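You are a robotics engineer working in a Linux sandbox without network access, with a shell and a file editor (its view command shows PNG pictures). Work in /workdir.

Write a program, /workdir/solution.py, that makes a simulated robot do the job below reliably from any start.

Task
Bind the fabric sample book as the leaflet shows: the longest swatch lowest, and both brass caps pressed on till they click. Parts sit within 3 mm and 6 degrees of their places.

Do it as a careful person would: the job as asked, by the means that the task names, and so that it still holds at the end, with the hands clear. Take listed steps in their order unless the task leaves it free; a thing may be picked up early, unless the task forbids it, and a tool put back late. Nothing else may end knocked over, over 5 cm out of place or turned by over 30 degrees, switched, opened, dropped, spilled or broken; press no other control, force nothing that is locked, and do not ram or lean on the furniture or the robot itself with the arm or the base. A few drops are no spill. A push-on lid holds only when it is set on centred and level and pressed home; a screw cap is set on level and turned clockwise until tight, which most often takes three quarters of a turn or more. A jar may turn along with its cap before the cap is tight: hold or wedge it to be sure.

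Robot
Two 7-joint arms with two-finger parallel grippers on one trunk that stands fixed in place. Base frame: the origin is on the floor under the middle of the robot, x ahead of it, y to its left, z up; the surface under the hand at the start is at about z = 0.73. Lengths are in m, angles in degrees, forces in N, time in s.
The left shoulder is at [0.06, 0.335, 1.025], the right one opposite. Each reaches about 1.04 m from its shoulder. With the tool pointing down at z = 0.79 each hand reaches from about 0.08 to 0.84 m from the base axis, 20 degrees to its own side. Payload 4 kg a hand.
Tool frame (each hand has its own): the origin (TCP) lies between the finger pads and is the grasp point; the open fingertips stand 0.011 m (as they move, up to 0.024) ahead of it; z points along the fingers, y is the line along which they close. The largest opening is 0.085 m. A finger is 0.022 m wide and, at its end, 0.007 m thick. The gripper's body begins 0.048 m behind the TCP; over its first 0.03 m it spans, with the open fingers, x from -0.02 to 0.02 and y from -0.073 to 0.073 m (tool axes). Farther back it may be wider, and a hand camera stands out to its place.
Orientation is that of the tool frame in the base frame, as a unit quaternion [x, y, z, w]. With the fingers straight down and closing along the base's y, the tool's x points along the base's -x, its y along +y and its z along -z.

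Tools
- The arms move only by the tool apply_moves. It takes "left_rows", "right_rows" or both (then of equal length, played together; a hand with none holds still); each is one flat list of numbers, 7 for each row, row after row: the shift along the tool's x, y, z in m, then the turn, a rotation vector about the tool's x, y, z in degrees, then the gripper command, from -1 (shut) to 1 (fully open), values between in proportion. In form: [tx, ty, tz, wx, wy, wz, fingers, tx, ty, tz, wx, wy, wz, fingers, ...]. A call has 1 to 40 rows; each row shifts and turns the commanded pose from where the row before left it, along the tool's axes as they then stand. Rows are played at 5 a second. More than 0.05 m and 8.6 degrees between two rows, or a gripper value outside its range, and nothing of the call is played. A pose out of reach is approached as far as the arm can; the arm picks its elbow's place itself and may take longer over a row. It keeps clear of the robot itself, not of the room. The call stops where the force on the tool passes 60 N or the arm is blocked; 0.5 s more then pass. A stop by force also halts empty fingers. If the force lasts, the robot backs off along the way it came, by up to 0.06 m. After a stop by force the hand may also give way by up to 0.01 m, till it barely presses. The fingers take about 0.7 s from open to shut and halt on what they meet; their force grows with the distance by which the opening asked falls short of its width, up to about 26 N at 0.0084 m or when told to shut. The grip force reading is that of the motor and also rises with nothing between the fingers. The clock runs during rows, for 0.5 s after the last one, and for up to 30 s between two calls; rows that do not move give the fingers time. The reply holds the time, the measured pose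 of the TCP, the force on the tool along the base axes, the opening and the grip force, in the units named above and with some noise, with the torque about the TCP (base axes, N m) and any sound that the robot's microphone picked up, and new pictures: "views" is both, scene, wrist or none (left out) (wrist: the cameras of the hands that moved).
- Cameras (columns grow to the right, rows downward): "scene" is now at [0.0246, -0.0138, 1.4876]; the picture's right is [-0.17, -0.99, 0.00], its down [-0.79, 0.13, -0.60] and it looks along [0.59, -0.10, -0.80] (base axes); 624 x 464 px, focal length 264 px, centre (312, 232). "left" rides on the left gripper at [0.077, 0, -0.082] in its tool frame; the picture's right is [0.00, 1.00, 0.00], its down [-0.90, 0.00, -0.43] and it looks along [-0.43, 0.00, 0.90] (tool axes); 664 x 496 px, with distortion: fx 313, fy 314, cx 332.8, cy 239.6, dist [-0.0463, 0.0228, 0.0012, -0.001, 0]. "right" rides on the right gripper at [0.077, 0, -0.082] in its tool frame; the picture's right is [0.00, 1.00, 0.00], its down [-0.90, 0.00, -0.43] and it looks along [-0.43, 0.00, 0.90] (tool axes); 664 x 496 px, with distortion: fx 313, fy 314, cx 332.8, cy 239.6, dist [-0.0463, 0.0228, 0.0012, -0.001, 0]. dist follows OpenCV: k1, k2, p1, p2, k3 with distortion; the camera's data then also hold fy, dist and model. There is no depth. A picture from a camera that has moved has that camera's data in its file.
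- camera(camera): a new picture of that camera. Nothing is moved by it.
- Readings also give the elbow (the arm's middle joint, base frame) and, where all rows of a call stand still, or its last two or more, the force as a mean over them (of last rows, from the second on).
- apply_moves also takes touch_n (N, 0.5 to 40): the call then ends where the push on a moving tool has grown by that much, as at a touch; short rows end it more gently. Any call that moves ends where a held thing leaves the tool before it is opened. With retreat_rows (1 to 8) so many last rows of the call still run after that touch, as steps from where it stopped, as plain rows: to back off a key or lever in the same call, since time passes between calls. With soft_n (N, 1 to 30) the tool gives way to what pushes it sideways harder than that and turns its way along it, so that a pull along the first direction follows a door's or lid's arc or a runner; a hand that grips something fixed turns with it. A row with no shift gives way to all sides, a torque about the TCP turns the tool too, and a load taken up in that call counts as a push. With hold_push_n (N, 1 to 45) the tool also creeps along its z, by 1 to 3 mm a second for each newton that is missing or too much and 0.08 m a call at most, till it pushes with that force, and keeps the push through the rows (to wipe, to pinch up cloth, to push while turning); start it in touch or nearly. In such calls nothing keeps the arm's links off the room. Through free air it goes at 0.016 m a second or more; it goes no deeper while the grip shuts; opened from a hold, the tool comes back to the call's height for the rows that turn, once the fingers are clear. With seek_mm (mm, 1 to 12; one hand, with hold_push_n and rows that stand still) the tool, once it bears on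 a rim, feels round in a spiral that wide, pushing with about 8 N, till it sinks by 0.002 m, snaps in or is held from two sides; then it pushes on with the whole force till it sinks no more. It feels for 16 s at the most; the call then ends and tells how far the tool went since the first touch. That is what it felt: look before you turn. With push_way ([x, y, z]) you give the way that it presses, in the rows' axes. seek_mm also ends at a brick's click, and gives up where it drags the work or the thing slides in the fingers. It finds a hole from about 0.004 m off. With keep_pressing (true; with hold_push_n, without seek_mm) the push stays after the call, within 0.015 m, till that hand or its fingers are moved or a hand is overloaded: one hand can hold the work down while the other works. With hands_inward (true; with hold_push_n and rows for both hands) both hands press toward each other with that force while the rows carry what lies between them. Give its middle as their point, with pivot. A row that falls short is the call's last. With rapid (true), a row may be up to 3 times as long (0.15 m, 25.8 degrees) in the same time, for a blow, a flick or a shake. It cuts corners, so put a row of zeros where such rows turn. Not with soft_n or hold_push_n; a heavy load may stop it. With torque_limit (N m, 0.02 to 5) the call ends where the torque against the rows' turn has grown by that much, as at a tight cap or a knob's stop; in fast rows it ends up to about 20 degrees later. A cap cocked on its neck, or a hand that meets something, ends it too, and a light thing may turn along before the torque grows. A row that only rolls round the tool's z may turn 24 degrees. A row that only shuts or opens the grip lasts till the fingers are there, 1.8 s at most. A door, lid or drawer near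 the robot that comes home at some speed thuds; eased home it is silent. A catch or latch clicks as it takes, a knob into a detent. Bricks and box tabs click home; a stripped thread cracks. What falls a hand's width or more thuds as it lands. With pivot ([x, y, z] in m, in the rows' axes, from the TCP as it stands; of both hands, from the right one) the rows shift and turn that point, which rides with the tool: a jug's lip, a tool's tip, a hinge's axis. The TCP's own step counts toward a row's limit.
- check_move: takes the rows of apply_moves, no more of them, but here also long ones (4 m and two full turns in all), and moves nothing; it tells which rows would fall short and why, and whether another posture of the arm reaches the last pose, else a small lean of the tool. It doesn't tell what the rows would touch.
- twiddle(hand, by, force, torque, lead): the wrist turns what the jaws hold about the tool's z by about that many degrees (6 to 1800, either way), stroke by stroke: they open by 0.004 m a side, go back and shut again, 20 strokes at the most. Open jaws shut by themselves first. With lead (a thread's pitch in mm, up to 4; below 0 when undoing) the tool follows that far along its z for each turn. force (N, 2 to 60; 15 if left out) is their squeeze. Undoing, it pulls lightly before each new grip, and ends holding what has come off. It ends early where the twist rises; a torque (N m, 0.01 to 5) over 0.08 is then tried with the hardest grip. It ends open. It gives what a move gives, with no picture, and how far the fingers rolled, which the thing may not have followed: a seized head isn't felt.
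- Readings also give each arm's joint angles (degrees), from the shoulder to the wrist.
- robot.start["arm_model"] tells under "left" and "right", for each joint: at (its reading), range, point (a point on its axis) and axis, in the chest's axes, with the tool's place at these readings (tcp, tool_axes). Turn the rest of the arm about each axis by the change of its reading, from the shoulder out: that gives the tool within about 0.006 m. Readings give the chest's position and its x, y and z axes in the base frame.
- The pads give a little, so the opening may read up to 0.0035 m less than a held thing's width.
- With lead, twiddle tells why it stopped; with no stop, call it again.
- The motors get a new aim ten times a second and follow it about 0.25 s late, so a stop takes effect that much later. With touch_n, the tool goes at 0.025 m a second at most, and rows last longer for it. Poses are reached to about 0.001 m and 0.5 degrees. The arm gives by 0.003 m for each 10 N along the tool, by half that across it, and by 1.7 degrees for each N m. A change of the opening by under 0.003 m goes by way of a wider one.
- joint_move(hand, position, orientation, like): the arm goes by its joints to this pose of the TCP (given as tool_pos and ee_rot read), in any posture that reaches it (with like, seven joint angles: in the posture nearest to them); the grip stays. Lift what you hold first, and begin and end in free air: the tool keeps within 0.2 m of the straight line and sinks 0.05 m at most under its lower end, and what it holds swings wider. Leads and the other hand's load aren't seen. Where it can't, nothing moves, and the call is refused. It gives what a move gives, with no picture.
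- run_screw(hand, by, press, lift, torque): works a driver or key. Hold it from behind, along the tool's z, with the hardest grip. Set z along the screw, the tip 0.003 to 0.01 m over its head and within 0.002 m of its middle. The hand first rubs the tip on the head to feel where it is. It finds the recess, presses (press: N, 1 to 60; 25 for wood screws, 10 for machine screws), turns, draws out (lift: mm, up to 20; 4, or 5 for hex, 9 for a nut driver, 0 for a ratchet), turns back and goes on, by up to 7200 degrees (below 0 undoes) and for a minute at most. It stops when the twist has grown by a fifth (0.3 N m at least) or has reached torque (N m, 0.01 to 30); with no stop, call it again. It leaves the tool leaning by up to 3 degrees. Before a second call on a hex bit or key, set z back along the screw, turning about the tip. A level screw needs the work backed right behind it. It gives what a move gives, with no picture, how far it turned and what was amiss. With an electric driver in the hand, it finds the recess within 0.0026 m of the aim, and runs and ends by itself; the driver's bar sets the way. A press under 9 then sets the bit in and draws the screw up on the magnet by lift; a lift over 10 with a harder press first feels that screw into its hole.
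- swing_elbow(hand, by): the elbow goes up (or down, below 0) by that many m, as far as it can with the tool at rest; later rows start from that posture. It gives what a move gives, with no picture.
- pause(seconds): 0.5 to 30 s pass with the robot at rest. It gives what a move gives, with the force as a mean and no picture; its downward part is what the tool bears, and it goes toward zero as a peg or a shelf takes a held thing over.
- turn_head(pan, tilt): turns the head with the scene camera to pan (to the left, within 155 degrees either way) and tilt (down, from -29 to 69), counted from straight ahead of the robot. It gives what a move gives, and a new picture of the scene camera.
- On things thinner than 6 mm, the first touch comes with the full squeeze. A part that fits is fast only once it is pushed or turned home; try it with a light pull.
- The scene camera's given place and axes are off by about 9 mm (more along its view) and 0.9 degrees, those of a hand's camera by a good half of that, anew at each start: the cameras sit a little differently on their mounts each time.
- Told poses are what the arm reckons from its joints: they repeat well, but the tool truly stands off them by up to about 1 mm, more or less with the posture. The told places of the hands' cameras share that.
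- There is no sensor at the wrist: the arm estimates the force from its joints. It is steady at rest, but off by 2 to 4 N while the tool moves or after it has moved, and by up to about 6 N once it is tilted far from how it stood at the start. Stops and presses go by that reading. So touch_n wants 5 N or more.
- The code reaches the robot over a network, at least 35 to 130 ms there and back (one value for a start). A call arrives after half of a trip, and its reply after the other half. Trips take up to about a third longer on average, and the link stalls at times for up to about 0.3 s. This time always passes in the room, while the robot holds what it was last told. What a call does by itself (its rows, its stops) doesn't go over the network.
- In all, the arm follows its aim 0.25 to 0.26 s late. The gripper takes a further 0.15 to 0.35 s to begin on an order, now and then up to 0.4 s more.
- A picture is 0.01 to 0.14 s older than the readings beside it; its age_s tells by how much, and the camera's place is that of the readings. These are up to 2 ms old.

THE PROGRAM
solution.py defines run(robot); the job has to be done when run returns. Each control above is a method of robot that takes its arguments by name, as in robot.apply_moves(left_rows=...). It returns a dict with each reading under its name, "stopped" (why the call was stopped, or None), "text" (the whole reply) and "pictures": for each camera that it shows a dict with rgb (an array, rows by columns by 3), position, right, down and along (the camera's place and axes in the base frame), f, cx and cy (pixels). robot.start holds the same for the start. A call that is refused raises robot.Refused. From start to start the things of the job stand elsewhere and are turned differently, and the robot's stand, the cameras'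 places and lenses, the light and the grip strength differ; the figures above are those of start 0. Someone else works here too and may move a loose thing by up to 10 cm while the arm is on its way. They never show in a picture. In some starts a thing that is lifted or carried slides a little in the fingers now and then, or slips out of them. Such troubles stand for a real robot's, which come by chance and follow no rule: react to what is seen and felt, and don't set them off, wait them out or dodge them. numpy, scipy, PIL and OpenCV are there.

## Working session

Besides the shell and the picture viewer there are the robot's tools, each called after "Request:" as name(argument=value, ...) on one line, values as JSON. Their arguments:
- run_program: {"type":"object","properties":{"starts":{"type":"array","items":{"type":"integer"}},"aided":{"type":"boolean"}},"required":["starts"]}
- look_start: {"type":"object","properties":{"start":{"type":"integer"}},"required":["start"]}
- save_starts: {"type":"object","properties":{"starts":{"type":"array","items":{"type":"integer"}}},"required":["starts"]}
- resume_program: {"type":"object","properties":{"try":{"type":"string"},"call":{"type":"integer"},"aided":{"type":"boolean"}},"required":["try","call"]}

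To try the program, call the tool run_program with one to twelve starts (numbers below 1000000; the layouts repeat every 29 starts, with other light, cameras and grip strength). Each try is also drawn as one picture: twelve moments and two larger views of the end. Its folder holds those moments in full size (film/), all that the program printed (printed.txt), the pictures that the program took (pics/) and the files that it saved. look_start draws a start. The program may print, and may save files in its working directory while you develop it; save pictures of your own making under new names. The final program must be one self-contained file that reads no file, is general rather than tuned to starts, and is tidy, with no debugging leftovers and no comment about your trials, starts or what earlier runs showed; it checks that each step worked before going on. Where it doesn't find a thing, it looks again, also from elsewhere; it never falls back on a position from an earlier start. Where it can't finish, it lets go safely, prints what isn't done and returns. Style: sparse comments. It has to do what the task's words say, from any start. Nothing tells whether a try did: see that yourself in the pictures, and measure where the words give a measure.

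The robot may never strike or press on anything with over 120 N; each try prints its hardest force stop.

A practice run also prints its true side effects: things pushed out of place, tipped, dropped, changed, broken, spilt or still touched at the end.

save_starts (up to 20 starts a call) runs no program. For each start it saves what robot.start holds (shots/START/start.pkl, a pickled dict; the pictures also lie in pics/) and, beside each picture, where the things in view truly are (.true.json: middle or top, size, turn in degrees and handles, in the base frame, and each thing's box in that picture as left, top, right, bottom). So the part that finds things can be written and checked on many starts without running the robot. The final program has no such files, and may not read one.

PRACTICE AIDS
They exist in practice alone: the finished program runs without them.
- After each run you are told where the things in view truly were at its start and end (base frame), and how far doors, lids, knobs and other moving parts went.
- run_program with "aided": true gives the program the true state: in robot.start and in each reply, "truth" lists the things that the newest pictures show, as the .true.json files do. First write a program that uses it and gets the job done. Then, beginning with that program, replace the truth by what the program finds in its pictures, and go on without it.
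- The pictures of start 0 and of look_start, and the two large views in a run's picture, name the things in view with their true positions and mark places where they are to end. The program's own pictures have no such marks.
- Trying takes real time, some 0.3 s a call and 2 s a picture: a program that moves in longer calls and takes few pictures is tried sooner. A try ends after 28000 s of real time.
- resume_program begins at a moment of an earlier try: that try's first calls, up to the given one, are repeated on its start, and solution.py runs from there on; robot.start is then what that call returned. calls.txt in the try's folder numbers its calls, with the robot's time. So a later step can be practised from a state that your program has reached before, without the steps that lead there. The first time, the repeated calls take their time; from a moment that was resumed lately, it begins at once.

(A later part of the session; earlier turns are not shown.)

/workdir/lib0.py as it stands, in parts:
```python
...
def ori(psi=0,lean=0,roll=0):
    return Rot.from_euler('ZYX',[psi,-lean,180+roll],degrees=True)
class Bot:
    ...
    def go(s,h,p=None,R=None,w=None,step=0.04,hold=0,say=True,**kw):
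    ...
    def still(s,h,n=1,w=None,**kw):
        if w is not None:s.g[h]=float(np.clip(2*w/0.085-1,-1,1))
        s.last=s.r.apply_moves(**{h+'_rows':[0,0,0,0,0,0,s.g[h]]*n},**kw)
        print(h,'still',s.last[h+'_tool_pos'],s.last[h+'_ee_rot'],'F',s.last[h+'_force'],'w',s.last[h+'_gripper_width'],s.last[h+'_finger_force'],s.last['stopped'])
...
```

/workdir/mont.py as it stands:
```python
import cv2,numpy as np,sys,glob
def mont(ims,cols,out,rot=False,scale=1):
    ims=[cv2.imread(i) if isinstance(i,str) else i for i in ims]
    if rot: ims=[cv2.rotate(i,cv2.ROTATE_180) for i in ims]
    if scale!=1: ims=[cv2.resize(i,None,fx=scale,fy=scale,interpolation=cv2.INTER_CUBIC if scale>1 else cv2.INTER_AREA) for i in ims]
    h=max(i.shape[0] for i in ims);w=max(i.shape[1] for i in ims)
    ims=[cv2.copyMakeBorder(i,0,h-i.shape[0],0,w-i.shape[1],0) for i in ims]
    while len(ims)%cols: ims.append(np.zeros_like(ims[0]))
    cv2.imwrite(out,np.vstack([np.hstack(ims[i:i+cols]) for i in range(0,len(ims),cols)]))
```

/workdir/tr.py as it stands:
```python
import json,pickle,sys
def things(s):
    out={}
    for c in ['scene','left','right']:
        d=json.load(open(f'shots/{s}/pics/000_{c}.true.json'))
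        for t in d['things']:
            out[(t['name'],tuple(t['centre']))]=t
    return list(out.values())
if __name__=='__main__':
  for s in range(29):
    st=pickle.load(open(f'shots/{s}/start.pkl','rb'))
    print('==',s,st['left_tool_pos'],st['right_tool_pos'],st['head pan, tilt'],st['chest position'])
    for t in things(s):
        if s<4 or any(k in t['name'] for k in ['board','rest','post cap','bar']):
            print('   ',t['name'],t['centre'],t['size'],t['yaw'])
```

View /workdir/v/a.png

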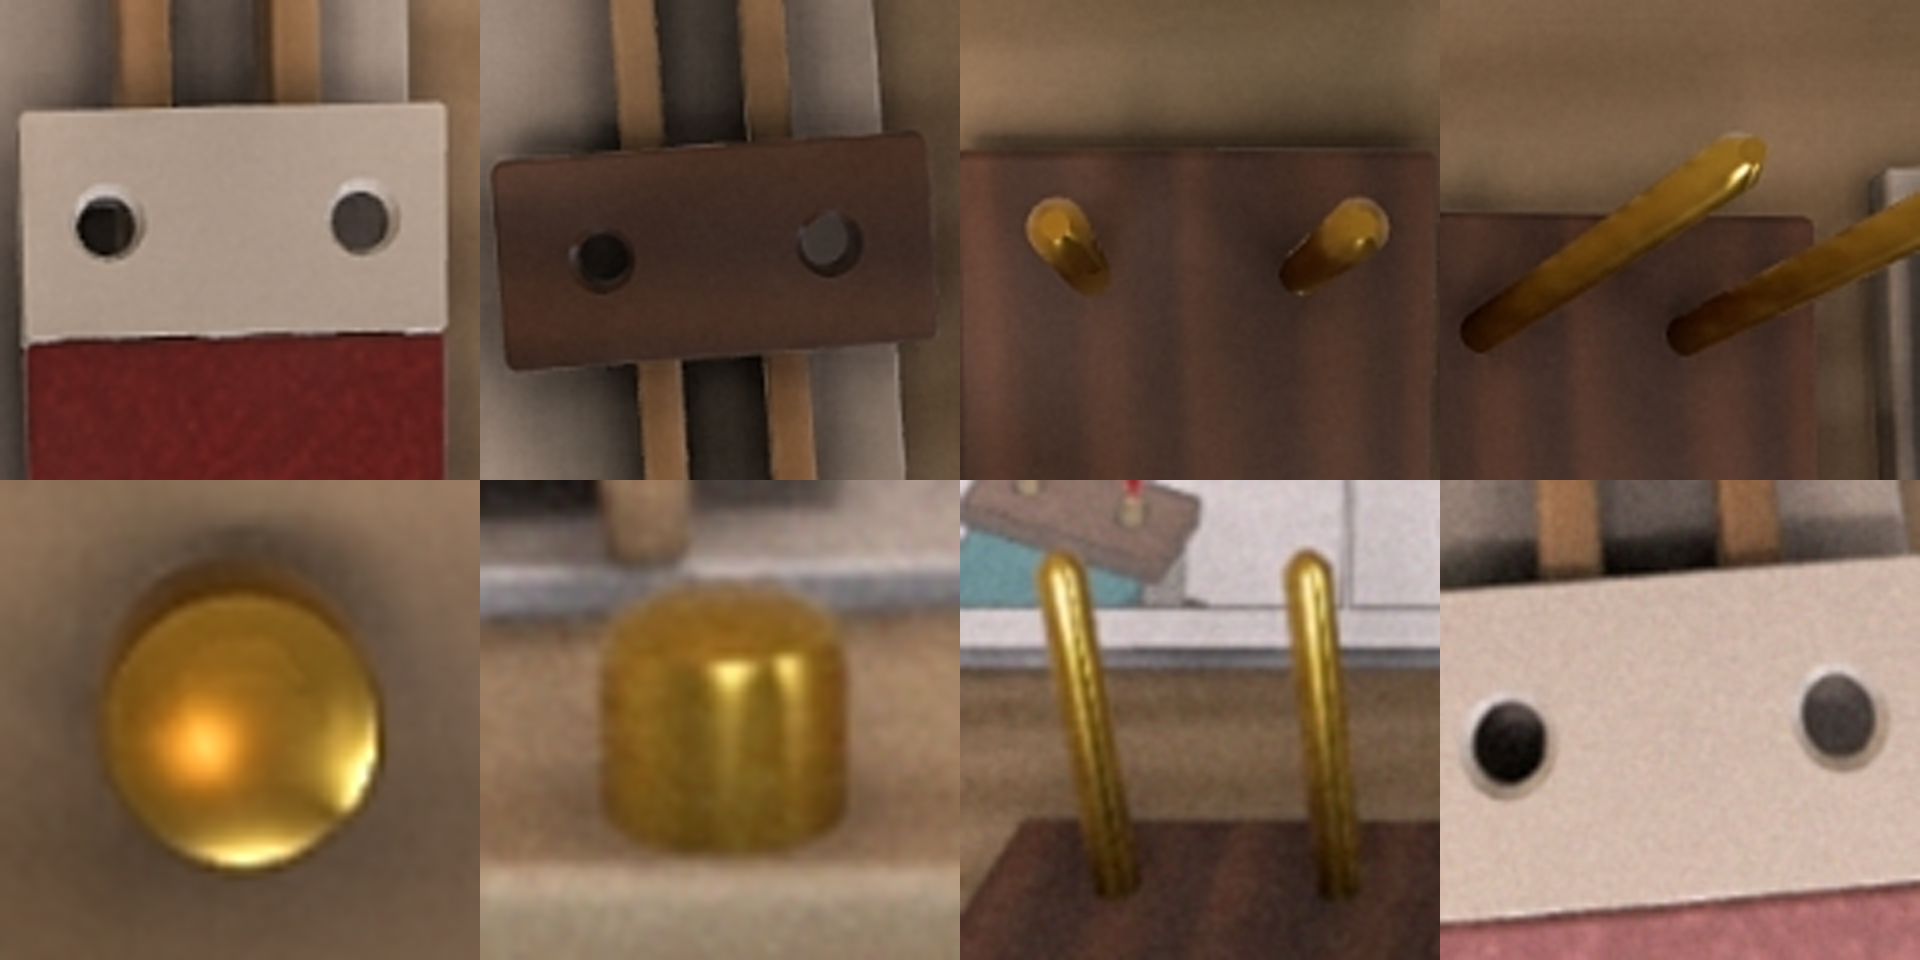

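```bash
cd /workdir; cat > geo.py <<'E'
import numpy as np, cv2, pickle
from scipy.spatial.transform import Rotation as Rot
from scipy.optimize import least_squares
from tr import things
from mont import mont
P=[pickle.load(open(f'runs/005_start0/o{k}.pkl','rb'))['pictures']['right'] for k in range(17)]
def cam(p,c):
    R=np.array([p['right'],p['down'],p['along']]).T; u,_,v=np.linalg.svd(R); R=u@v
    return np.array(p['position'])+R@c[:3], R@Rot.from_rotvec(c[3:6]).as_matrix()
def proj(p,c,X):
    o,R=cam(p,c); Y=(X-o)@R; x=Y[...,0]/Y[...,2]; y=Y[...,1]/Y[...,2]; r=x*x+y*y
    k1,k2,p1,p2,k3=p['dist']; k1=k1+c[9]; g=1+k1*r+k2*r*r
    return np.stack([(p['f']+c[6])*(x*g+2*p1*x*y+p2*(r+2*x*x))+p['cx']+c[7],(p['fy']+c[6])*(y*g+p1*(r+2*y*y)+2*p2*x*y)+p['cy']+c[8]],-1)
H=[]
for t in things(0):
    if 'swatch' in t['name']:
        a=np.radians(t['yaw']+90); e=np.array([np.cos(a),np.sin(a),0]); n=np.array([-e[1],e[0],0])
        for s in(1,-1): H.append(np.array(t['centre'])+e*(t['size'][1]/2-0.014)+s*0.015*n)
H=np.array(H); H0=H.copy(); c=np.zeros(10)
for it in range(3):
    obs=[]
    for i,p in enumerate(P):
        g=p['rgb'].astype(np.float32).mean(2)
        for j,h in enumerate(H):
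            uv=proj(p,c,h); d=np.linalg.norm(h-p['position']); r=313*0.0035/d
            if not(25<uv[0]<640 and 25<uv[1]<470) or (h-p['position'])@p['along']<0.05: continue
            u,v=np.round(uv).astype(int); s=min(24,int(r*(3 if it==0 else 2.2)))
            w=g[v-s:v+s+1,u-s:u+s+1]; white=np.percentile(w,70)
            m=(w<0.62*white).astype(np.uint8); n,lab,st,ce=cv2.connectedComponentsWithStats(m)
            for k in range(1,n):
                x,y,ww,hh,a=st[k]
                if x>0 and y>0 and x+ww<2*s+1 and y+hh<2*s+1 and 0.4<a/(np.pi*r*r)<1.6:
                    mm=cv2.dilate((lab==k).astype(np.uint8),np.ones((3,3)))>0; dark=np.percentile(w[lab==k],50)
                    wt=np.clip((0.85*white-w)/(0.85*white-dark),0,1)*mm; yy,xx=np.mgrid[:2*s+1,:2*s+1]
                    obs.append((i,j,u-s+(wt*xx).sum()/wt.sum(),v-s+(wt*yy).sum()/wt.sum()));break
    obs=np.array(obs); I=obs[:,0].astype(int);J=obs[:,1].astype(int)
    for free in ([6,10] if it==2 else [6]):
        def res(x):
            cc=np.zeros(10); cc[:free]=x[:free]; X=x[free:].reshape(-1,3)
            return np.concatenate([(proj(P[i],cc,X[J[I==i]])-obs[I==i,2:]).ravel() for i in range(len(P))]+[(X-H0).ravel()*20])
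        o=least_squares(res,np.r_[c[:free],H.ravel()],loss='soft_l1',f_scale=0.5,x_scale='jac')
        print(len(obs),'cal',np.round(o.x[:3]*1000,2),np.round(np.degrees(o.x[3:6]),2),np.round(o.x[6:free],3),'rms',np.sqrt(np.mean(o.fun**2)),np.median(abs(o.fun)))
        if free==6: c[:6]=o.x[:6]; H=o.x[6:].reshape(-1,3)
print(np.round((H-H0)*1000,2)); print(np.linalg.norm(H[::2]-H[1::2],axis=1))
for i in range(len(P)):
    r=proj(P[i],c,H[J[I==i]])-obs[I==i,2:]
    if len(r): print(i,len(r),np.round(r.mean(0),2),np.round(r.std(0),2))
def ortho(p,cx,cy,z,w,h,res=0.0001):
    xs=cx-(np.arange(int(h/res))-h/res/2)*res; ys=cy-(np.arange(int(w/res))-w/res/2)*res
    X=np.stack(np.broadcast_arrays(xs[:,None],ys[None,:],z),-1); uv=proj(p,c,X).astype(np.float32)
    im=cv2.remap(p['rgb'][:,:,::-1].copy(),uv[...,0],uv[...,1],cv2.INTER_CUBIC)
    st=int(round(0.01/res))
    im[::st,::2]=(0,255,0); im[::2,::st]=(0,255,0)
    return im
pickle.dump(c,open('cal0r.pkl','wb'))
m=(H[10]+H[11])/2
mont([ortho(P[2],m[0],m[1],0.746,0.08,0.06,0.000125),ortho(P[14],0.692,0.047,0.75,0.08,0.06,0.000125),ortho(P[11],0.77,-0.048,0.74,0.08,0.06,0.000125),ortho(P[11],0.61,-0.048,0.74,0.08,0.06,0.000125),ortho(P[11],0.77,-0.048,0.787,0.08,0.06,0.000125),ortho(P[12],0.77,-0.048,0.787,0.08,0.06,0.000125)],3,'v/a.png')
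E
python3 geo.py
```

```text
49 cal [-3.88 -2.16  5.71] [0.37 0.58 0.09] [] rms 0.18509355663094954 0.04151192501144463
76 cal [-3.57 -2.09  5.69] [0.4  0.51 0.16] [] rms 0.2663984429327179 0.09070932876872462
76 cal [-3.57 -2.09  5.69] [0.4  0.51 0.16] [] rms 0.26608831368663627 0.09053334877285124
76 cal [-3.63 -1.94  5.11] [0.4  0.46 0.17] [ 0.5   -0.443  0.071  0.004] rms 0.2505256259120488 0.09205262709778594
[[ 0.24 -0.24  2.55]
 [ 0.39 -0.27  2.49]
 [ 0.    0.    0.  ]
 [ 1.33  0.92  1.13]
 [ 0.54  0.34  2.09]
 [ 0.56  0.33  2.3 ]
 [ 0.81  0.42  1.56]
 [ 0.81  0.31  2.1 ]
 [ 0.18  1.35  0.83]
 [ 0.24  1.22  0.5 ]
 [ 0.11 -0.35  2.61]
 [ 0.38 -0.36  2.36]
 [ 0.64  0.27  2.19]
 [ 0.69  0.32  2.22]]
[0.03003783 0.02922764 0.0300161  0.03012138 0.03014151 0.03002085
 0.02995276]
0 8 [0.25 0.1 ] [0.13 0.14]
1 6 [0.11 0.14] [0.08 0.1 ]
2 6 [ 0.1  -0.04] [0.04 0.11]
3 5 [0.04 0.03] [0.14 0.17]
4 4 [ 0.07 -0.29] [0.12 0.15]
5 4 [-0.13 -0.15] [0.09 0.09]
6 8 [-0.08 -0.06] [0.08 0.15]
7 6 [-0.04 -0.1 ] [0.15 0.05]
8 4 [-0.35  0.34] [0.07 0.16]
9 8 [-0.03  0.06] [0.13 0.15]
10 4 [-1.05 -0.48] [0.35 0.28]
11 2 [-0.13  0.21] [0.04 0.06]
12 2 [0.59 0.5 ] [0.02 0.02]
13 2 [ 0.86 -0.08] [0.08 0.02]
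14 3 [-0.11  0.19] [0.18 0.17]
15 4 [ 0.07 -0.11] [0.07 0.13]
```

View /workdir/v/a.png

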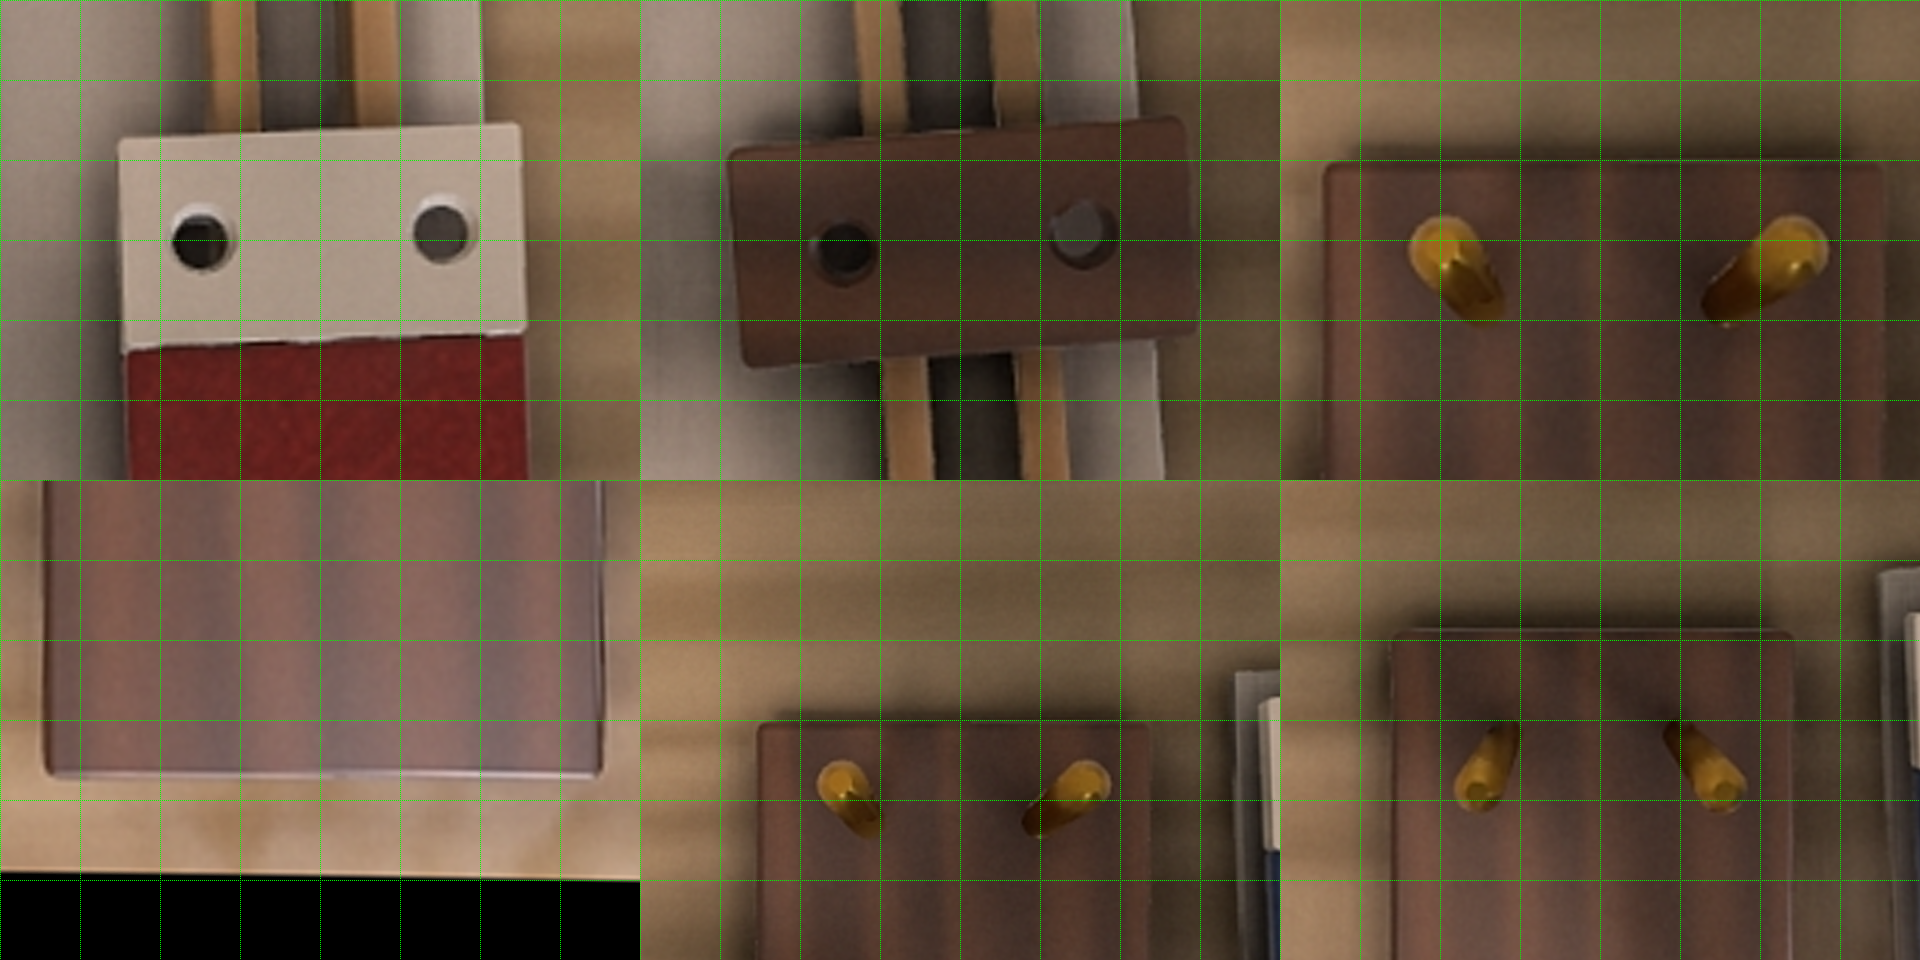

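```bash
cd /workdir; cat > body.py <<'E'
def run(robot):
    b=Bot(robot)
    b.go('left',[0.45,0.35,1.0])
    h='right'
    b.go(h,[0.5,-0.2,0.98],ori(90,0))
    b.go(h,[0.55,-0.38,0.85],ori(0,0))
    for lean,w in [(0,0.085),(0,0.05),(0,0.015),(20,0.05),(20,0.015),(30,0.05)]:
        b.go(h,[0.58,-0.38,0.765],ori(0,lean),w=w,hold=3)
        b.go(h,[0.58,-0.38,0.735],ori(0,lean),step=0.001,touch_n=5)
        b.still(h,2)
        b.go(h,[0.58,-0.38,0.77])
    p=np.array([0.6,-0.38,0.8]); b.go(h,p,ori(0,20),hold=2)
    for i in range(8):
        b.last=robot.apply_moves(right_rows=[0,0.0003,0,0,0,0,b.g[h]]); print(b.last['right_tool_pos'])
    for i in range(8):
        b.last=robot.apply_moves(right_rows=[0,-0.0003,0,0,0,0,b.g[h]]); print(b.last['right_tool_pos'])
E
cat lib0.py body.py > solution.py
```

```text
(no output)
```

Request:
run_program(starts=[0], aided=true)

```text
start 0: the program ran to its end; ended at 65 s after 44 calls; force stops 0; side effects: none; picture: runs/006_start0/film.png
truly, at the start (base frame, m): sample book back board middle [0.692, -0.048, 0.76], turned -90.0 degrees; blue twill swatch middle [0.704, -0.129, 0.744], turned -88.0 degrees; yellow tweed swatch middle [0.726, 0.125, 0.744], turned -86.0 degrees; green velvet swatch middle [0.565, -0.211, 0.744], turned -88.0 degrees; pink linen swatch middle [0.575, 0.038, 0.744], turned -86.0 degrees; grey wool swatch middle [0.562, 0.113, 0.744], turned -86.0 degrees; red canvas swatch middle [0.705, -0.205, 0.744], turned -88.0 degrees; teal corduroy swatch middle [0.542, -0.136, 0.744], turned -88.0 degrees; sample book clamp bar middle [0.692, 0.047, 0.746], turned -86.0 degrees; brass post cap middle [0.475, 0.095, 0.736], turned 8.0 degrees; brass post cap middle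 [0.514, -0.276, 0.736], turned -169.0 degrees; ribbed card rest middle [0.659, 0.082, 0.736], turned -86.0 degrees; black screw foot middle [0.715, -0.485, 0.841], turned -90.0 degrees; ribbed card rest middle [0.643, -0.17, 0.736], turned -88.0 degrees; grey leg baluster middle [0.715, -0.485, 0.796], turned -90.0 degrees; dark leg collar middle [0.715, -0.485, 0.778], turned -90.0 degrees
truly, at the end (base frame, m): sample book back board middle [0.692, -0.048, 0.76], turned -90.0 degrees; blue twill swatch middle [0.704, -0.129, 0.744], turned -88.0 degrees; yellow tweed swatch middle [0.726, 0.125, 0.744], turned -86.0 degrees; green velvet swatch middle [0.565, -0.211, 0.744], turned -88.0 degrees; pink linen swatch middle [0.575, 0.038, 0.744], turned -86.0 degrees; grey wool swatch middle [0.562, 0.113, 0.744], turned -86.0 degrees; red canvas swatch middle [0.705, -0.205, 0.744], turned -88.0 degrees; teal corduroy swatch middle [0.542, -0.136, 0.744], turned -88.0 degrees; sample book clamp bar middle [0.692, 0.047, 0.746], turned -86.0 degrees; brass post cap middle [0.475, 0.095, 0.736], turned 8.0 degrees; grey leg baluster middle [0.715, -0.485, 0.796], turned -90.0 degrees; dark leg collar middle [0.715, -0.485, 0.778], turned -90.0 degrees; split grey bobbin middle [0.715, -0.485, 0.76], turned -90.0 degrees; new beech bobbin middle [0.775, -0.355, 0.742], turned -90.0 degrees; ribbed card rest middle [0.643, -0.17, 0.736], turned -88.0 degrees; red scrap tray middle [0.765, -0.625, 0.744], turned -90.0 degrees
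 row 15 (right hand): the force on the tool changed by as much as was asked; the commanded pose now lies on the row's line, as far along as the tool got t 36.6 [-13.2, 43.9, -8.8, 112.2, 38.3, 5.5, -29.9]
right still [0.5802, -0.38, 0.7536] [0.985, -0.002, 0.174, -0.001] F [0.0, -0.3, 2.5] w 0.05 0.1 None
right go [ 0.58 -0.38  0.77] err [ 0.4  0.3 -0.1] [-0.1  -0.    0.56] F [0.2, -1.2, -0.1] w 0.0504 0.1 None t 38.4 [-15.5, 42.1, -12.1, 111.9, 38.0, 8.4, -28.6]
right go [ 0.58  -0.38   0.765] err [-0.6 -0.6 -0.1] [ 0.13 -0.04 -0.09] F [0.0, -1.0, 2.1] w 0.0151 0.0 None t 39.7 [-14.6, 42.5, -10.7, 112.3, 38.0, 7.3, -29.2]
right go [ 0.58  -0.38   0.735] err [-0.8 -0.9 21.7] [ 0.13 -0.04 -0.09] F [0.7, 0.0, 2.5] w 0.0151 0.1 stopped in row 12 (right hand): the force on the tool changed by as much as was asked; the commanded pose now lies on the row's line, as far along as the tool got t 42.7 [-13.6, 43.4, -9.2, 112.4, 38.1, 5.9, -29.5]
right still [0.5793, -0.381, 0.7567] [0.985, -0.002, 0.175, 0.0] F [1.0, 0.2, 2.0] w 0.0151 0.1 None
right go [ 0.58 -0.38  0.77] err [ 0.8  0.2 -0.3] [0. 0. 0.] F [0.0, -0.2, 0.1] w 0.0151 0.0 None t 44.5 [-14.9, 42.0, -11.4, 112.0, 37.6, 8.2, -28.9]
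right go [ 0.58  -0.38   0.765] err [-0.3  0.1 -0.3] [0.11 0.45 0.03] F [-0.9, -0.2, 0.7] w 0.0504 0.0 None t 46.1 [-2.9, 42.3, 7.2, 121.8, 32.2, -15.8, -26.5]
right go [ 0.58  -0.38   0.735] err [-0.2  0.3 18.7] [0.11 0.45 0.03] F [-0.8, -0.4, 1.2] w 0.0504 0.1 stopped in row 15 (right hand): the force on the tool changed by as much as was asked; the commanded pose now lies on the row's line, as far along as the tool got t 49.6 [-2.0, 44.1, 8.3, 121.8, 31.2, -17.7, -25.8]
right still [0.5798, -0.3797, 0.7536] [0.966, 0.001, 0.26, 0.0] F [-0.6, 0.2, 0.9] w 0.0504 0.2 None
right go [ 0.58 -0.38  0.77] err [ 0.  -0.6 -0.2] [0. 0. 0.] F [-0.9, 0.1, 0.1] w 0.0504 0.2 None t 51.4 [-2.9, 41.6, 7.3, 122.2, 31.9, -16.0, -26.0]
right go [ 0.6  -0.38  0.8 ] err [0.2 0.3 0.6] [ 0.15 -0.04 -0.21] F [-2.0, -1.2, 0.4] w 0.0504 0.0 None t 53.0 [-19.3, 40.6, -18.6, 107.1, 35.6, 16.6, -25.9]
[0.6, -0.3796, 0.8003]
[0.5998, -0.3805, 0.8005]
[0.5997, -0.3806, 0.8004]
[0.5997, -0.3806, 0.8004]
[0.5997, -0.3806, 0.8005]
[0.6006, -0.3815, 0.8002]
[0.6005, -0.3815, 0.8002]
[0.6005, -0.3816, 0.8003]
[0.6005, -0.3816, 0.8002]
[0.6005, -0.3816, 0.8003]
[0.6005, -0.3816, 0.8003]
[0.6007, -0.3804, 0.8003]
[0.6007, -0.3804, 0.8004]
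[0.6007, -0.3804, 0.8004]
[0.6003, -0.3801, 0.8005]
[0.6001, -0.3801, 0.8]
```

```bash
cd /workdir; cut -c1-150 $(ls -d runs/* | tail -1)/printed.txt | grep -v '0.77 *\] err'
```

```text
left go [0.45 0.35 1.  ] err [-0.6 -0.4  0.4] [-0.11 -0.11  0.  ] F [1.1, -1.3, -0.5] w 0.0851 0.1 None t 1.8 [-36.2, 19.0, -43.9, 98.2, 13.9, 68.3, 1
right go [ 0.5  -0.2   0.98] err [-0.2  0.4 -0.6] [0.16 0.   0.  ] F [-0.1, -0.8, 1.0] w 0.0851 0.1 None t 5.0 [-13.8, 31.5, -48.2, 87.8, 24.2, 71.6, 
right go [ 0.55 -0.38  0.85] err [ 0.5 -1.2  0.6] [-0.11 -0.   -0.34] F [-0.3, 0.0, 1.3] w 0.0851 0.0 None t 8.0 [-18.9, 38.8, -20.6, 92.5, 16.5, 51.7
right go [ 0.58  -0.38   0.765] err [-0.4  0.6  0.4] [-0.11  0.23  0.46] F [-0.9, -0.5, 0.5] w 0.0851 0.0 None t 9.8 [-15.7, 49.4, -17.3, 89.5, 19.1, 
right go [ 0.58  -0.38   0.735] err [-0.1  0.2  6.1] [-0.11 -0.34  0.46] F [-0.5, -0.5, 2.9] w 0.0851 0.0 stopped in row 27 (right hand): the force on
right still [0.58, -0.3798, 0.7411] [1.0, 0.004, 0.003, 0.002] F [-0.5, -0.4, 2.5] w 0.0851 0.2 None
right go [ 0.58  -0.38   0.765] err [-0.3  0.2 -0.6] [ 0.34 -0.   -0.11] F [0.2, -0.8, 1.4] w 0.05 0.1 None t 18.9 [-16.0, 49.5, -17.2, 89.7, 18.4, 43
right go [ 0.58  -0.38   0.735] err [-0.5 -0.1 16.2] [ 0.11 -0.   -0.23] F [-0.6, -0.6, 1.8] w 0.0504 0.1 stopped in row 17 (right hand): the force on
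right still [0.5796, -0.3802, 0.7512] [1.0, -0.002, 0.0, -0.001] F [-0.6, -0.8, 1.7] w 0.0504 0.2 None
right go [ 0.58  -0.38   0.765] err [0.8 0.1 0.2] [-0.34 -0.   -0.11] F [-1.0, -0.1, 1.9] w 0.0151 0.1 None t 26.0 [-15.2, 49.4, -16.5, 89.4, 18.5, 43
right go [ 0.58  -0.38   0.735] err [ 0.6  0.3 19.5] [-0.34 -0.   -0.23] F [-0.4, -0.6, 2.3] w 0.0151 0.1 stopped in row 14 (right hand): the force on
right still [0.5807, -0.3798, 0.7545] [1.0, -0.001, 0.0, 0.003] F [-0.7, -0.7, 1.9] w 0.0151 0.0 None
right go [ 0.58  -0.38   0.765] err [-0.3 -0.5 -0.3] [ 0.15 -0.04 -0.21] F [-1.2, 0.2, -0.2] w 0.0504 0.2 None t 33.0 [-14.7, 42.6, -10.8, 112.2, 38.3
right go [ 0.58  -0.38   0.735] err [ 0.2  0.  18.5] [ 0.15 -0.04 -0.21] F [0.0, -0.4, 2.5] w 0.0504 0.0 stopped in row 15 (right hand): the force on 
right still [0.5802, -0.38, 0.7536] [0.985, -0.002, 0.174, -0.001] F [0.0, -0.3, 2.5] w 0.05 0.1 None
right go [ 0.58  -0.38   0.765] err [-0.6 -0.6 -0.1] [ 0.13 -0.04 -0.09] F [0.0, -1.0, 2.1] w 0.0151 0.0 None t 39.7 [-14.6, 42.5, -10.7, 112.3, 38.0,
right go [ 0.58  -0.38   0.735] err [-0.8 -0.9 21.7] [ 0.13 -0.04 -0.09] F [0.7, 0.0, 2.5] w 0.0151 0.1 stopped in row 12 (right hand): the force on t
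right still [0.5793, -0.381, 0.7567] [0.985, -0.002, 0.175, 0.0] F [1.0, 0.2, 2.0] w 0.0151 0.1 None
right go [ 0.58  -0.38   0.765] err [-0.3  0.1 -0.3] [0.11 0.45 0.03] F [-0.9, -0.2, 0.7] w 0.0504 0.0 None t 46.1 [-2.9, 42.3, 7.2, 121.8, 32.2, -15.
right go [ 0.58  -0.38   0.735] err [-0.2  0.3 18.7] [0.11 0.45 0.03] F [-0.8, -0.4, 1.2] w 0.0504 0.1 stopped in row 15 (right hand): the force on th
right still [0.5798, -0.3797, 0.7536] [0.966, 0.001, 0.26, 0.0] F [-0.6, 0.2, 0.9] w 0.0504 0.2 None
right go [ 0.6  -0.38  0.8 ] err [0.2 0.3 0.6] [ 0.15 -0.04 -0.21] F [-2.0, -1.2, 0.4] w 0.0504 0.0 None t 53.0 [-19.3, 40.6, -18.6, 107.1, 35.6, 16.6
[0.6, -0.3796, 0.8003]
[0.5998, -0.3805, 0.8005]
[0.5997, -0.3806, 0.8004]
[0.5997, -0.3806, 0.8004]
[0.5997, -0.3806, 0.8005]
[0.6006, -0.3815, 0.8002]
[0.6005, -0.3815, 0.8002]
[0.6005, -0.3816, 0.8003]
[0.6005, -0.3816, 0.8002]
[0.6005, -0.3816, 0.8003]
[0.6005, -0.3816, 0.8003]
[0.6007, -0.3804, 0.8003]
[0.6007, -0.3804, 0.8004]
[0.6007, -0.3804, 0.8004]
[0.6003, -0.3801, 0.8005]
[0.6001, -0.3801, 0.8]
```

```bash
cd /workdir; cat > lib0.py <<'E'
import numpy as np, cv2, pickle, json
from scipy.spatial.transform import Rotation as Rot
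def ori(psi=0,lean=0,roll=0):
    return Rot.from_euler('ZYX',[psi,-lean,180+roll],degrees=True)
def tip(w): return 0.011+0.965*(np.sqrt(0.0571**2-(w/2-0.0049)**2)-0.043)
class Bot:
    def __init__(s,robot):
        s.r=robot; s.last=robot.start; s.g={h:(2*robot.start[h+'_gripper_width']/0.085-1) for h in('left','right')}
        s.g={h:float(np.clip(v,-1,1)) for h,v in s.g.items()}
        s.aim={h:s.pose(h) for h in s.g}
    def pose(s,h):
        return np.array(s.last[h+'_tool_pos']),Rot.from_quat(s.last[h+'_ee_rot'])
    def go(s,h,p=None,R=None,w=None,step=0.04,hold=0,say=True,**kw):
        p0,R0=s.aim[h]
        if R is None:R=R0
        if p is None:p=p0
        if w is not None:s.g[h]=float(np.clip(2*w/0.085-1,-1,1))
        p=np.array(p,float)
        rv=(R0.inv()*R).as_rotvec()
        n=int(max(1,np.ceil(np.linalg.norm(p-p0)/step),np.ceil(np.degrees(np.linalg.norm(rv))/8)))
        rows=[];Rc=R0
        for i in range(n):
            d=Rc.inv().apply((p-p0)/n)
            rows+=list(d)+list(np.degrees(rv/n))+[s.g[h]]
            Rc=Rc*Rot.from_rotvec(rv/n)
        rows+=[0,0,0,0,0,0,s.g[h]]*hold
        s.last=s.r.apply_moves(**{h+'_rows':[float(x) for x in rows]},**kw)
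        q,Q=s.pose(h)
        s.aim[h]=(p,R) if not s.last['stopped'] else (q,Q)
        if say: print(h,'go',np.round(p,4),'err',np.round((q-p)*1000,1),np.round(np.degrees((Q*R.inv()).as_rotvec()),2),'F',s.last[h+'_force'],'w',s.last[h+'_gripper_width'],s.last[h+'_finger_force'],(s.last['stopped'] or '')[:50],'t',s.last['clock'],[l for l in s.last['text'].split('\n') if 'sound' in l or 'hear' in l or 'click' in l])
        return s.last
    def snap(s,h,name):
        o=s.r.camera(camera=h)
        o['tool']=(s.last[h+'_tool_pos'],s.last[h+'_ee_rot']); o['width']=s.last[h+'_gripper_width']
        pickle.dump(o,open(f'{name}.pkl','wb'))
        return o
E
cat > body.py <<'E'
def run(robot):
    b=Bot(robot)
    T={t['name'].split()[0] if 'swatch' in t['name'] else t['name']:t for t in robot.start['truth']}
    park={'left':[0.45,0.35,0.95],'right':[0.45,-0.35,0.95]}
    b.go('left',park['left'],ori(-90,0)); b.go('left',park['left'],ori(0,20))
    b.go('right',park['right'],ori(90,0)); b.go('right',park['right'],ori(0,20))
    B=T['sample book back board']; ab=B['yaw']+90; eb=np.array([np.cos(np.radians(ab)),np.sin(np.radians(ab)),0])
    post=np.array(B['centre'])+eb*0.070; post[2]=0
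    Z=np.array([0,0,1.]); level=0.74
    last=None
    for name,h in [('blue','right'),('yellow','left'),('green','right'),('pink','right'),('grey','left'),('red','right'),('teal','right'),('sample book clamp bar','left')]:
        if last and last!=h: b.go(last,park[last],ori(0,20))
        last=h
        t=T[name]; a=t['yaw']+90; e=np.array([np.cos(np.radians(a)),np.sin(np.radians(a)),0])
        bar='bar' in name
        W=t['size'][0]; th=t['size'][2]; lean=20; L=np.radians(lean)
        holes=np.array(t['centre'])+e*(0 if bar else t['size'][1]/2-0.013); holes[2]=0
        back=(0 if bar else 0.027)+tip(W)*np.sin(L)-0.003; low=tip(W)*np.cos(L)+0.011*np.sin(L); under=0.001 if bar else 0.003
        p=holes-e*back+Z*(0.742-under+low)
        print('==',name)
        b.go(h,[p[0],p[1],0.84],ori(a,lean),w=W+0.016); b.go(h,p+Z*0.03,hold=2); b.snap(h,name+'_0')
        b.go(h,p,step=0.01,touch_n=6)
        b.go(h,w=W-0.004); b.go(h,hold=1); b.snap(h,name+'_1')
        zc=0.80-under+low
        b.go(h,[p[0],p[1],zc],step=0.02)
        q=post-eb*back
        b.go(h,q-eb*0.03+Z*zc,ori(ab,lean),hold=2); b.snap(h,name+'_2')
        b.go(h,q+Z*(zc-0.006),hold=2); b.snap(h,name+'_3')
        b.go(h,q+Z*(zc-0.022),step=0.002,touch_n=6); b.snap(h,name+'_4')
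        b.go(h,q+Z*(level+0.001+low),step=0.004,touch_n=6); b.snap(h,name+'_5')
        b.go(h,w=W+0.014); b.go(h,q+Z*0.83,step=0.02,hold=2); o=b.snap(h,name+'_6')
        print([(x['name'][:18],x['centre'],x['yaw'],x['tilt']) for x in o['truth'] if x['name'].startswith(name) or 'back board' in x['name']])
        level+=th
E
cat lib0.py body.py > solution.py
```

```text
(no output)
```

Request:
run_program(starts=[0], aided=true)

```text
start 0: the program ran to its end; ended at 187 s after 161 calls; force stops 0; side effects: none; picture: runs/007_start0/film.png
truly, at the start (base frame, m): sample book back board middle [0.692, -0.048, 0.76], turned -90.0 degrees; blue twill swatch middle [0.704, -0.129, 0.744], turned -88.0 degrees; yellow tweed swatch middle [0.726, 0.125, 0.744], turned -86.0 degrees; green velvet swatch middle [0.565, -0.211, 0.744], turned -88.0 degrees; pink linen swatch middle [0.575, 0.038, 0.744], turned -86.0 degrees; grey wool swatch middle [0.562, 0.113, 0.744], turned -86.0 degrees; red canvas swatch middle [0.705, -0.205, 0.744], turned -88.0 degrees; teal corduroy swatch middle [0.542, -0.136, 0.744], turned -88.0 degrees; sample book clamp bar middle [0.692, 0.047, 0.746], turned -86.0 degrees; brass post cap middle [0.475, 0.095, 0.736], turned 8.0 degrees; brass post cap middle [0.514, -0.276, 0.736], turned -169.0 degrees; ribbed card rest middle [0.659, 0.082, 0.736], turned -86.0 degrees; black screw foot middle [0.715, -0.485, 0.841], turned -90.0 degrees; ribbed card rest middle [0.643, -0.17, 0.736], turned -88.0 degrees; grey leg baluster middle [0.715, -0.485, 0.796], turned -90.0 degrees; dark leg collar middle [0.715, -0.485, 0.778], turned -90.0 degrees
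truly, at the end (base frame, m): sample book back board middle [0.692, -0.049, 0.76], turned -90.0 degrees; blue twill swatch middle [0.695, -0.049, 0.744], turned -90.0 degrees; yellow tweed swatch middle [0.704, -0.049, 0.749], turned -90.0 degrees; green velvet swatch middle [0.713, -0.049, 0.753], turned -90.0 degrees; pink linen swatch middle [0.721, -0.049, 0.758], turned -90.0 degrees; grey wool swatch middle [0.73, -0.049, 0.762], turned -90.0 degrees; red canvas swatch middle [0.738, -0.049, 0.767], turned -90.0 degrees; teal corduroy swatch middle [0.746, -0.049, 0.771], turned -91.0 degrees; sample book clamp bar middle [0.762, -0.049, 0.777], turned -90.0 degrees; brass post cap middle [0.514, -0.276, 0.736], turned -169.0 degrees; sample book leaflet middle [0.942, -0.048, 0.863], turned -90.0 degrees; ribbed card rest middle [0.659, 0.082, 0.736], turned -86.0 degrees; ribbed card rest middle [0.643, -0.17, 0.736], turned -88.0 degrees; black screw foot middle [0.715, -0.485, 0.841], turned -90.0 degrees; new beech bobbin middle [0.775, -0.355, 0.742], turned -90.0 degrees; grey leg baluster middle [0.715, -0.485, 0.796], turned -90.0 degrees
[]
right go [ 0.7008 -0.048   0.8206] err [-2.2 -1.8  0.6] [ 0.   -0.28  0.  ] F [-1.0, -0.4, 0.5] w 0.0504 10.3  t 156.2 []
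right go [ 0.7308 -0.048   0.8146] err [-2.2 -2.   0.2] [ 0.13  0.19 -0.09] F [0.1, -1.5, 0.3] w 0.0504 10.0  t 157.5 []
right go [ 0.7308 -0.048   0.7986] err [-1.9 -1.7  0.1] [ 0.13  0.3  -0.09] F [-2.5, 0.2, 1.0] w 0.0504 9.5  t 160.0 []
right go [ 0.7308 -0.048   0.7886] err [-1.7 -1.5  3.2] [ 0.25  0.08 -0.07] F [-2.6, -1.0, 4.8] w 0.0504 10.0  t 161.2 []
right go [ 0.7308 -0.048   0.7886] err [-1.9 -1.6  3. ] [ 0.25  0.19 -0.07] F [-1.5, -0.5, 0.3] w 0.0644 0.0  t 163.1 []
right go [ 0.7308 -0.048   0.83  ] err [-2.  -1.9  0.1] [ 0.25  0.19 -0.07] F [-0.9, -0.8, 1.7] w 0.0644 0.0  t 164.7 []
[('sample book back b', [0.692, -0.049, 0.76], -90.0, 0), ('teal corduroy swat', [0.746, -0.049, 0.771], -91.0, 0)]
right go [ 0.45 -0.35  0.95] err [-3.4 -2.1  0.8] [ 0.25 -0.04 -0.07] F [0.5, -0.8, 0.8] w 0.0644 0.0  t 167.6 []
== sample book clamp bar
left go [0.6884 0.0467 0.84  ] err [0.8 0.2 1.6] [-0.05  0.17  0.18] F [-0.4, -2.0, -2.7] w 0.0743 0.1  t 170.4 []
left go [0.6884 0.0467 0.793 ] err [0.3 0.5 1.8] [-0.15  0.05  0.16] F [-1.4, -0.6, -1.3] w 0.0743 0.0  t 171.8 []
left go [0.6884 0.0467 0.763 ] err [0.5 0.5 1.6] [-0.15  0.05  0.16] F [-0.2, 1.6, -1.1] w 0.0743 0.1  t 173.6 []
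left go [0.6884 0.0467 0.763 ] err [0.4 0.6 1.6] [-0.15  0.05  0.16] F [-0.8, 0.9, -1.7] w 0.058 10.1  t 175.3 []
left go [0.6884 0.0467 0.763 ] err [0.4 0.6 1.6] [-0.15  0.05  0.16] F [-1.1, 0.9, -1.7] w 0.058 10.0  t 176.3 []
left go [0.6884 0.0467 0.821 ] err [0.2 0.4 1.9] [-0.15  0.05  0.16] F [0.3, -1.2, -1.8] w 0.058 10.4  t 177.5 []
left go [ 0.7283 -0.048   0.821 ] err [ 0.6 -0.1  1.9] [-0.13  0.08  0.09] F [-0.4, -1.6, -3.5] w 0.058 9.6  t 179.1 []
left go [ 0.7583 -0.048   0.815 ] err [0.3 0.  1.5] [-0.15  0.19  0.21] F [-0.7, -1.3, -0.5] w 0.058 9.9  t 180.4 []
left go [ 0.7583 -0.048   0.799 ] err [ 0.7 -0.2  1.2] [-0.02  0.19  0.11] F [0.6, -0.4, -0.8] w 0.058 9.8  t 182.8 []
left go [ 0.7583 -0.048   0.791 ] err [ 0.8 -0.2  4.9] [-0.04  0.08  0.23] F [-2.8, 0.8, 2.7] w 0.058 10.3  t 184.1 []
left go [ 0.7583 -0.048   0.791 ] err [ 0.7 -0.2  1.9] [-0.04  0.08  0.23] F [-0.4, -1.4, 0.0] w 0.0724 0.0  t 185.4 []
left go [ 0.7583 -0.048   0.83  ] err [0.9 0.4 1.3] [-0.04  0.08  0.23] F [-2.1, -0.6, -3.0] w 0.0724 0.0  t 186.7 []
[('sample book back b', [0.692, -0.049, 0.76], -90.0, 0), ('sample book clamp ', [0.762, -0.049, 0.777], -90.0, 0)]
```

```bash
cd /workdir; sed -n 5,50p runs/007_start0/printed.txt | cut -c1-150; python3 -c "
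from mont import *
import pickle
def L(n): return list(pickle.load(open(f'runs/007_start0/{n}.pkl','rb'))['pictures'].values())[0]['rgb'][60:420,130:530,::-1].copy()
mont([L(f'{n}_{k}') for n in ['blue','green','teal','sample book clamp bar'] for k in [1,2,3,5,6]],5,'v/a.png')"
```

```text
== blue
right go [ 0.7398 -0.1278  0.84  ] err [-0.1  0.7 -1.6] [-0.    0.19 -0.02] F [0.3, -1.2, 1.1] w 0.0664 0.1  t 14.7 []
right go [ 0.7398 -0.1278  0.7926] err [-0.6  0.1 -0.9] [ 0.11  0.08 -0.  ] F [-0.4, -0.4, 1.0] w 0.0664 0.0  t 16.1 []
right go [ 0.7398 -0.1278  0.7626] err [-0.5 -0.  -0.6] [ 0.11  0.08 -0.  ] F [-0.5, -1.5, 1.7] w 0.0661 0.0  t 18.0 []
right go [ 0.7398 -0.1278  0.7626] err [-0.6  0.1 -0.7] [ 0.11  0.08 -0.  ] F [-0.5, -1.5, 1.3] w 0.05 10.3  t 19.4 []
right go [ 0.7398 -0.1278  0.7626] err [-0.6  0.1 -0.7] [ 0.11  0.08 -0.  ] F [-0.5, -1.4, 1.4] w 0.05 10.0  t 20.4 []
right go [ 0.7398 -0.1278  0.8206] err [-0.4 -0.   0. ] [ 0.13  0.08 -0.12] F [-0.6, -0.9, -0.5] w 0.05 10.0  t 21.6 []
right go [ 0.7008 -0.048   0.8206] err [ 0.   0.  -0.5] [ 0.   -0.04  0.  ] F [-0.7, -1.4, 0.8] w 0.05 9.9  t 23.2 []
right go [ 0.7308 -0.048   0.8146] err [-0.9 -0.5 -0.1] [-0.11  0.08 -0.02] F [-0.2, -0.3, 0.0] w 0.05 9.8  t 24.5 []
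right go [ 0.7308 -0.048   0.7986] err [-0.5 -0.1 -1.2] [-0.11  0.08 -0.02] F [0.0, 0.6, 1.9] w 0.05 9.9  t 26.9 []
right go [ 0.7308 -0.048   0.7646] err [0.2 0.  1. ] [ 0.   -0.04  0.  ] F [-0.2, -1.0, 3.5] w 0.05 10.3  t 29.4 []
right go [ 0.7308 -0.048   0.7646] err [-0.5  0.1  0. ] [ 0.   -0.04  0.  ] F [-1.2, -1.0, 0.7] w 0.0644 0.0  t 30.7 []
right go [ 0.7308 -0.048   0.83  ] err [-0.6 -0.1 -0.3] [ 0.   -0.04  0.  ] F [-1.0, -0.9, 0.7] w 0.0644 0.1  t 32.4 []
[('sample book back b', [0.692, -0.048, 0.76], -90.0, 0), ('blue twill swatch', [0.695, -0.048, 0.744], -89.0, 0)]
right go [ 0.45 -0.35  0.95] err [-1.3 -0.9  0.5] [ 0.   -0.15  0.  ] F [-0.4, -0.4, 0.7] w 0.0644 0.0  t 35.5 []
== yellow
left go [0.7532 0.1269 0.84  ] err [ 0.4  0.5 -0.1] [0.32 0.07 0.13] F [-1.5, -0.4, -0.9] w 0.0664 0.1  t 38.1 []
left go [0.7532 0.1269 0.7926] err [ 0.1  0.9 -0.1] [ 0.21 -0.05  0.11] F [-1.3, -1.8, -2.5] w 0.0664 0.1  t 39.5 []
left go [0.7532 0.1269 0.7626] err [-0.   0.9  0.3] [ 0.21 -0.05  0.11] F [-0.7, -0.5, -0.9] w 0.0664 0.0  t 41.3 []
left go [0.7532 0.1269 0.7626] err [-0.1  1.   0.3] [ 0.21 -0.05  0.11] F [-0.8, -0.3, -1.5] w 0.05 9.7  t 42.5 []
left go [0.7532 0.1269 0.7626] err [-0.1  1.   0.3] [ 0.21 -0.05  0.11] F [-0.7, -0.6, -1.1] w 0.05 9.7  t 43.5 []
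left go [0.7532 0.1269 0.8206] err [-0.   0.8 -0.1] [ 0.21 -0.05  0.11] F [-0.8, -0.8, -0.3] w 0.05 9.9  t 44.7 []
left go [ 0.7008 -0.048   0.8206] err [0.4 0.5 0.5] [ 0.19 -0.15  0.27] F [-2.9, -0.7, -1.2] w 0.05 9.8  t 46.7 []
left go [ 0.7308 -0.048   0.8146] err [0.1 1.2 0.1] [ 0.19 -0.15  0.27] F [-1.0, -1.5, -2.1] w 0.05 9.8  t 48.0 []
left go [ 0.7308 -0.048   0.7986] err [ 0.5  0.7 -0.2] [ 0.19 -0.15  0.27] F [-0.9, -1.6, 0.2] w 0.05 9.8  t 50.4 []
left go [ 0.7308 -0.048   0.7686] err [0.5 0.9 0.3] [ 0.19 -0.15  0.27] F [-0.6, -1.3, -0.6] w 0.05 10.2  t 52.7 []
left go [ 0.7308 -0.048   0.7686] err [0.4 1.1 0.2] [ 0.19 -0.04  0.27] F [0.0, -1.1, -0.5] w 0.0644 0.1  t 54.0 []
left go [ 0.7308 -0.048   0.83  ] err [0.4 0.5 0.1] [ 0.19 -0.15  0.27] F [-1.9, 0.6, -1.4] w 0.0644 0.1  t 55.8 []
[('sample book back b', [0.693, -0.048, 0.76], -90.0, 0), ('yellow tweed swatc', [0.704, -0.048, 0.749], -90.0, 0)]
left go [0.45 0.35 0.95] err [-0.9 -0.2  0.9] [ 0.07 -0.17  0.25] F [-1.6, -0.9, -2.4] w 0.0644 0.0  t 59.0 []
== green
right go [ 0.5838 -0.2103  0.84  ] err [-0.3 -0.3  0.6] [-0.13  0.07  0.07] F [-1.0, -0.8, 1.4] w 0.0664 0.0  t 61.0 []
right go [ 0.5838 -0.2103  0.7926] err [-0.8 -0.3 -0.1] [-0.13  0.07  0.07] F [0.5, -0.4, 1.3] w 0.0664 0.0  t 62.4 []
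right go [ 0.5838 -0.2103  0.7626] err [-1.1 -1.2  0.2] [-0.13  0.07  0.07] F [-0.9, -0.7, 1.6] w 0.0664 0.0  t 64.3 []
right go [ 0.5838 -0.2103  0.7626] err [-1.3 -0.8 -0.3] [-0.14  0.19  0.07] F [-0.6, -0.5, 1.2] w 0.05 10.1  t 65.5 []
right go [ 0.5838 -0.2103  0.7626] err [-1.3 -0.8 -0.3] [-0.14  0.19  0.07] F [-0.6, -0.5, 1.2] w 0.05 10.0  t 66.4 []
right go [ 0.5838 -0.2103  0.8206] err [-1.6 -0.8  0.2] [-0.02  0.19  0.09] F [-0.6, -0.1, -0.3] w 0.05 9.8  t 67.7 []
right go [ 0.7008 -0.048   0.8206] err [-1.2  0.   0.4] [0.   0.08 0.  ] F [-0.3, -0.9, 1.2] w 0.05 9.9  t 70.0 []
right go [ 0.7308 -0.048   0.8146] err [-0.9 -1.3 -0.2] [0.   0.19 0.  ] F [-0.5, -0.1, -0.1] w 0.05 9.6  t 71.5 []
right go [ 0.7308 -0.048   0.7986] err [-0.9 -0.8 -0.9] [0.   0.19 0.  ] F [-1.3, 0.1, 1.4] w 0.05 10.5  t 73.9 []
right go [ 0.7308 -0.048   0.7726] err [-0.9 -0.3  0.9] [0.11 0.08 0.02] F [-0.4, -0.9, 3.4] w 0.05 9.8  t 76.0 []
right go [ 0.7308 -0.048   0.7726] err [-1.5 -0.7 -0.4] [0.   0.08 0.  ] F [-0.1, -0.7, 1.3] w 0.0644 0.0  t 77.3 []
right go [ 0.7308 -0.048   0.83  ] err [-1.  -0.5 -0.1] [0.   0.08 0.  ] F [-0.8, -0.1, 0.4] w 0.0644 0.1  t 78.9 []
[('sample book back b', [0.692, -0.048, 0.76], -90.0, 0), ('green velvet swatc', [0.712, -0.048, 0.753], -90.0, 0)]
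== pink
right go [0.5853 0.0387 0.84  ] err [-1.7 -0.9 -0.2] [ 0.14 -0.16 -0.14] F [-1.0, -1.3, -0.5] w 0.0664 0.1  t 80.7 []
```

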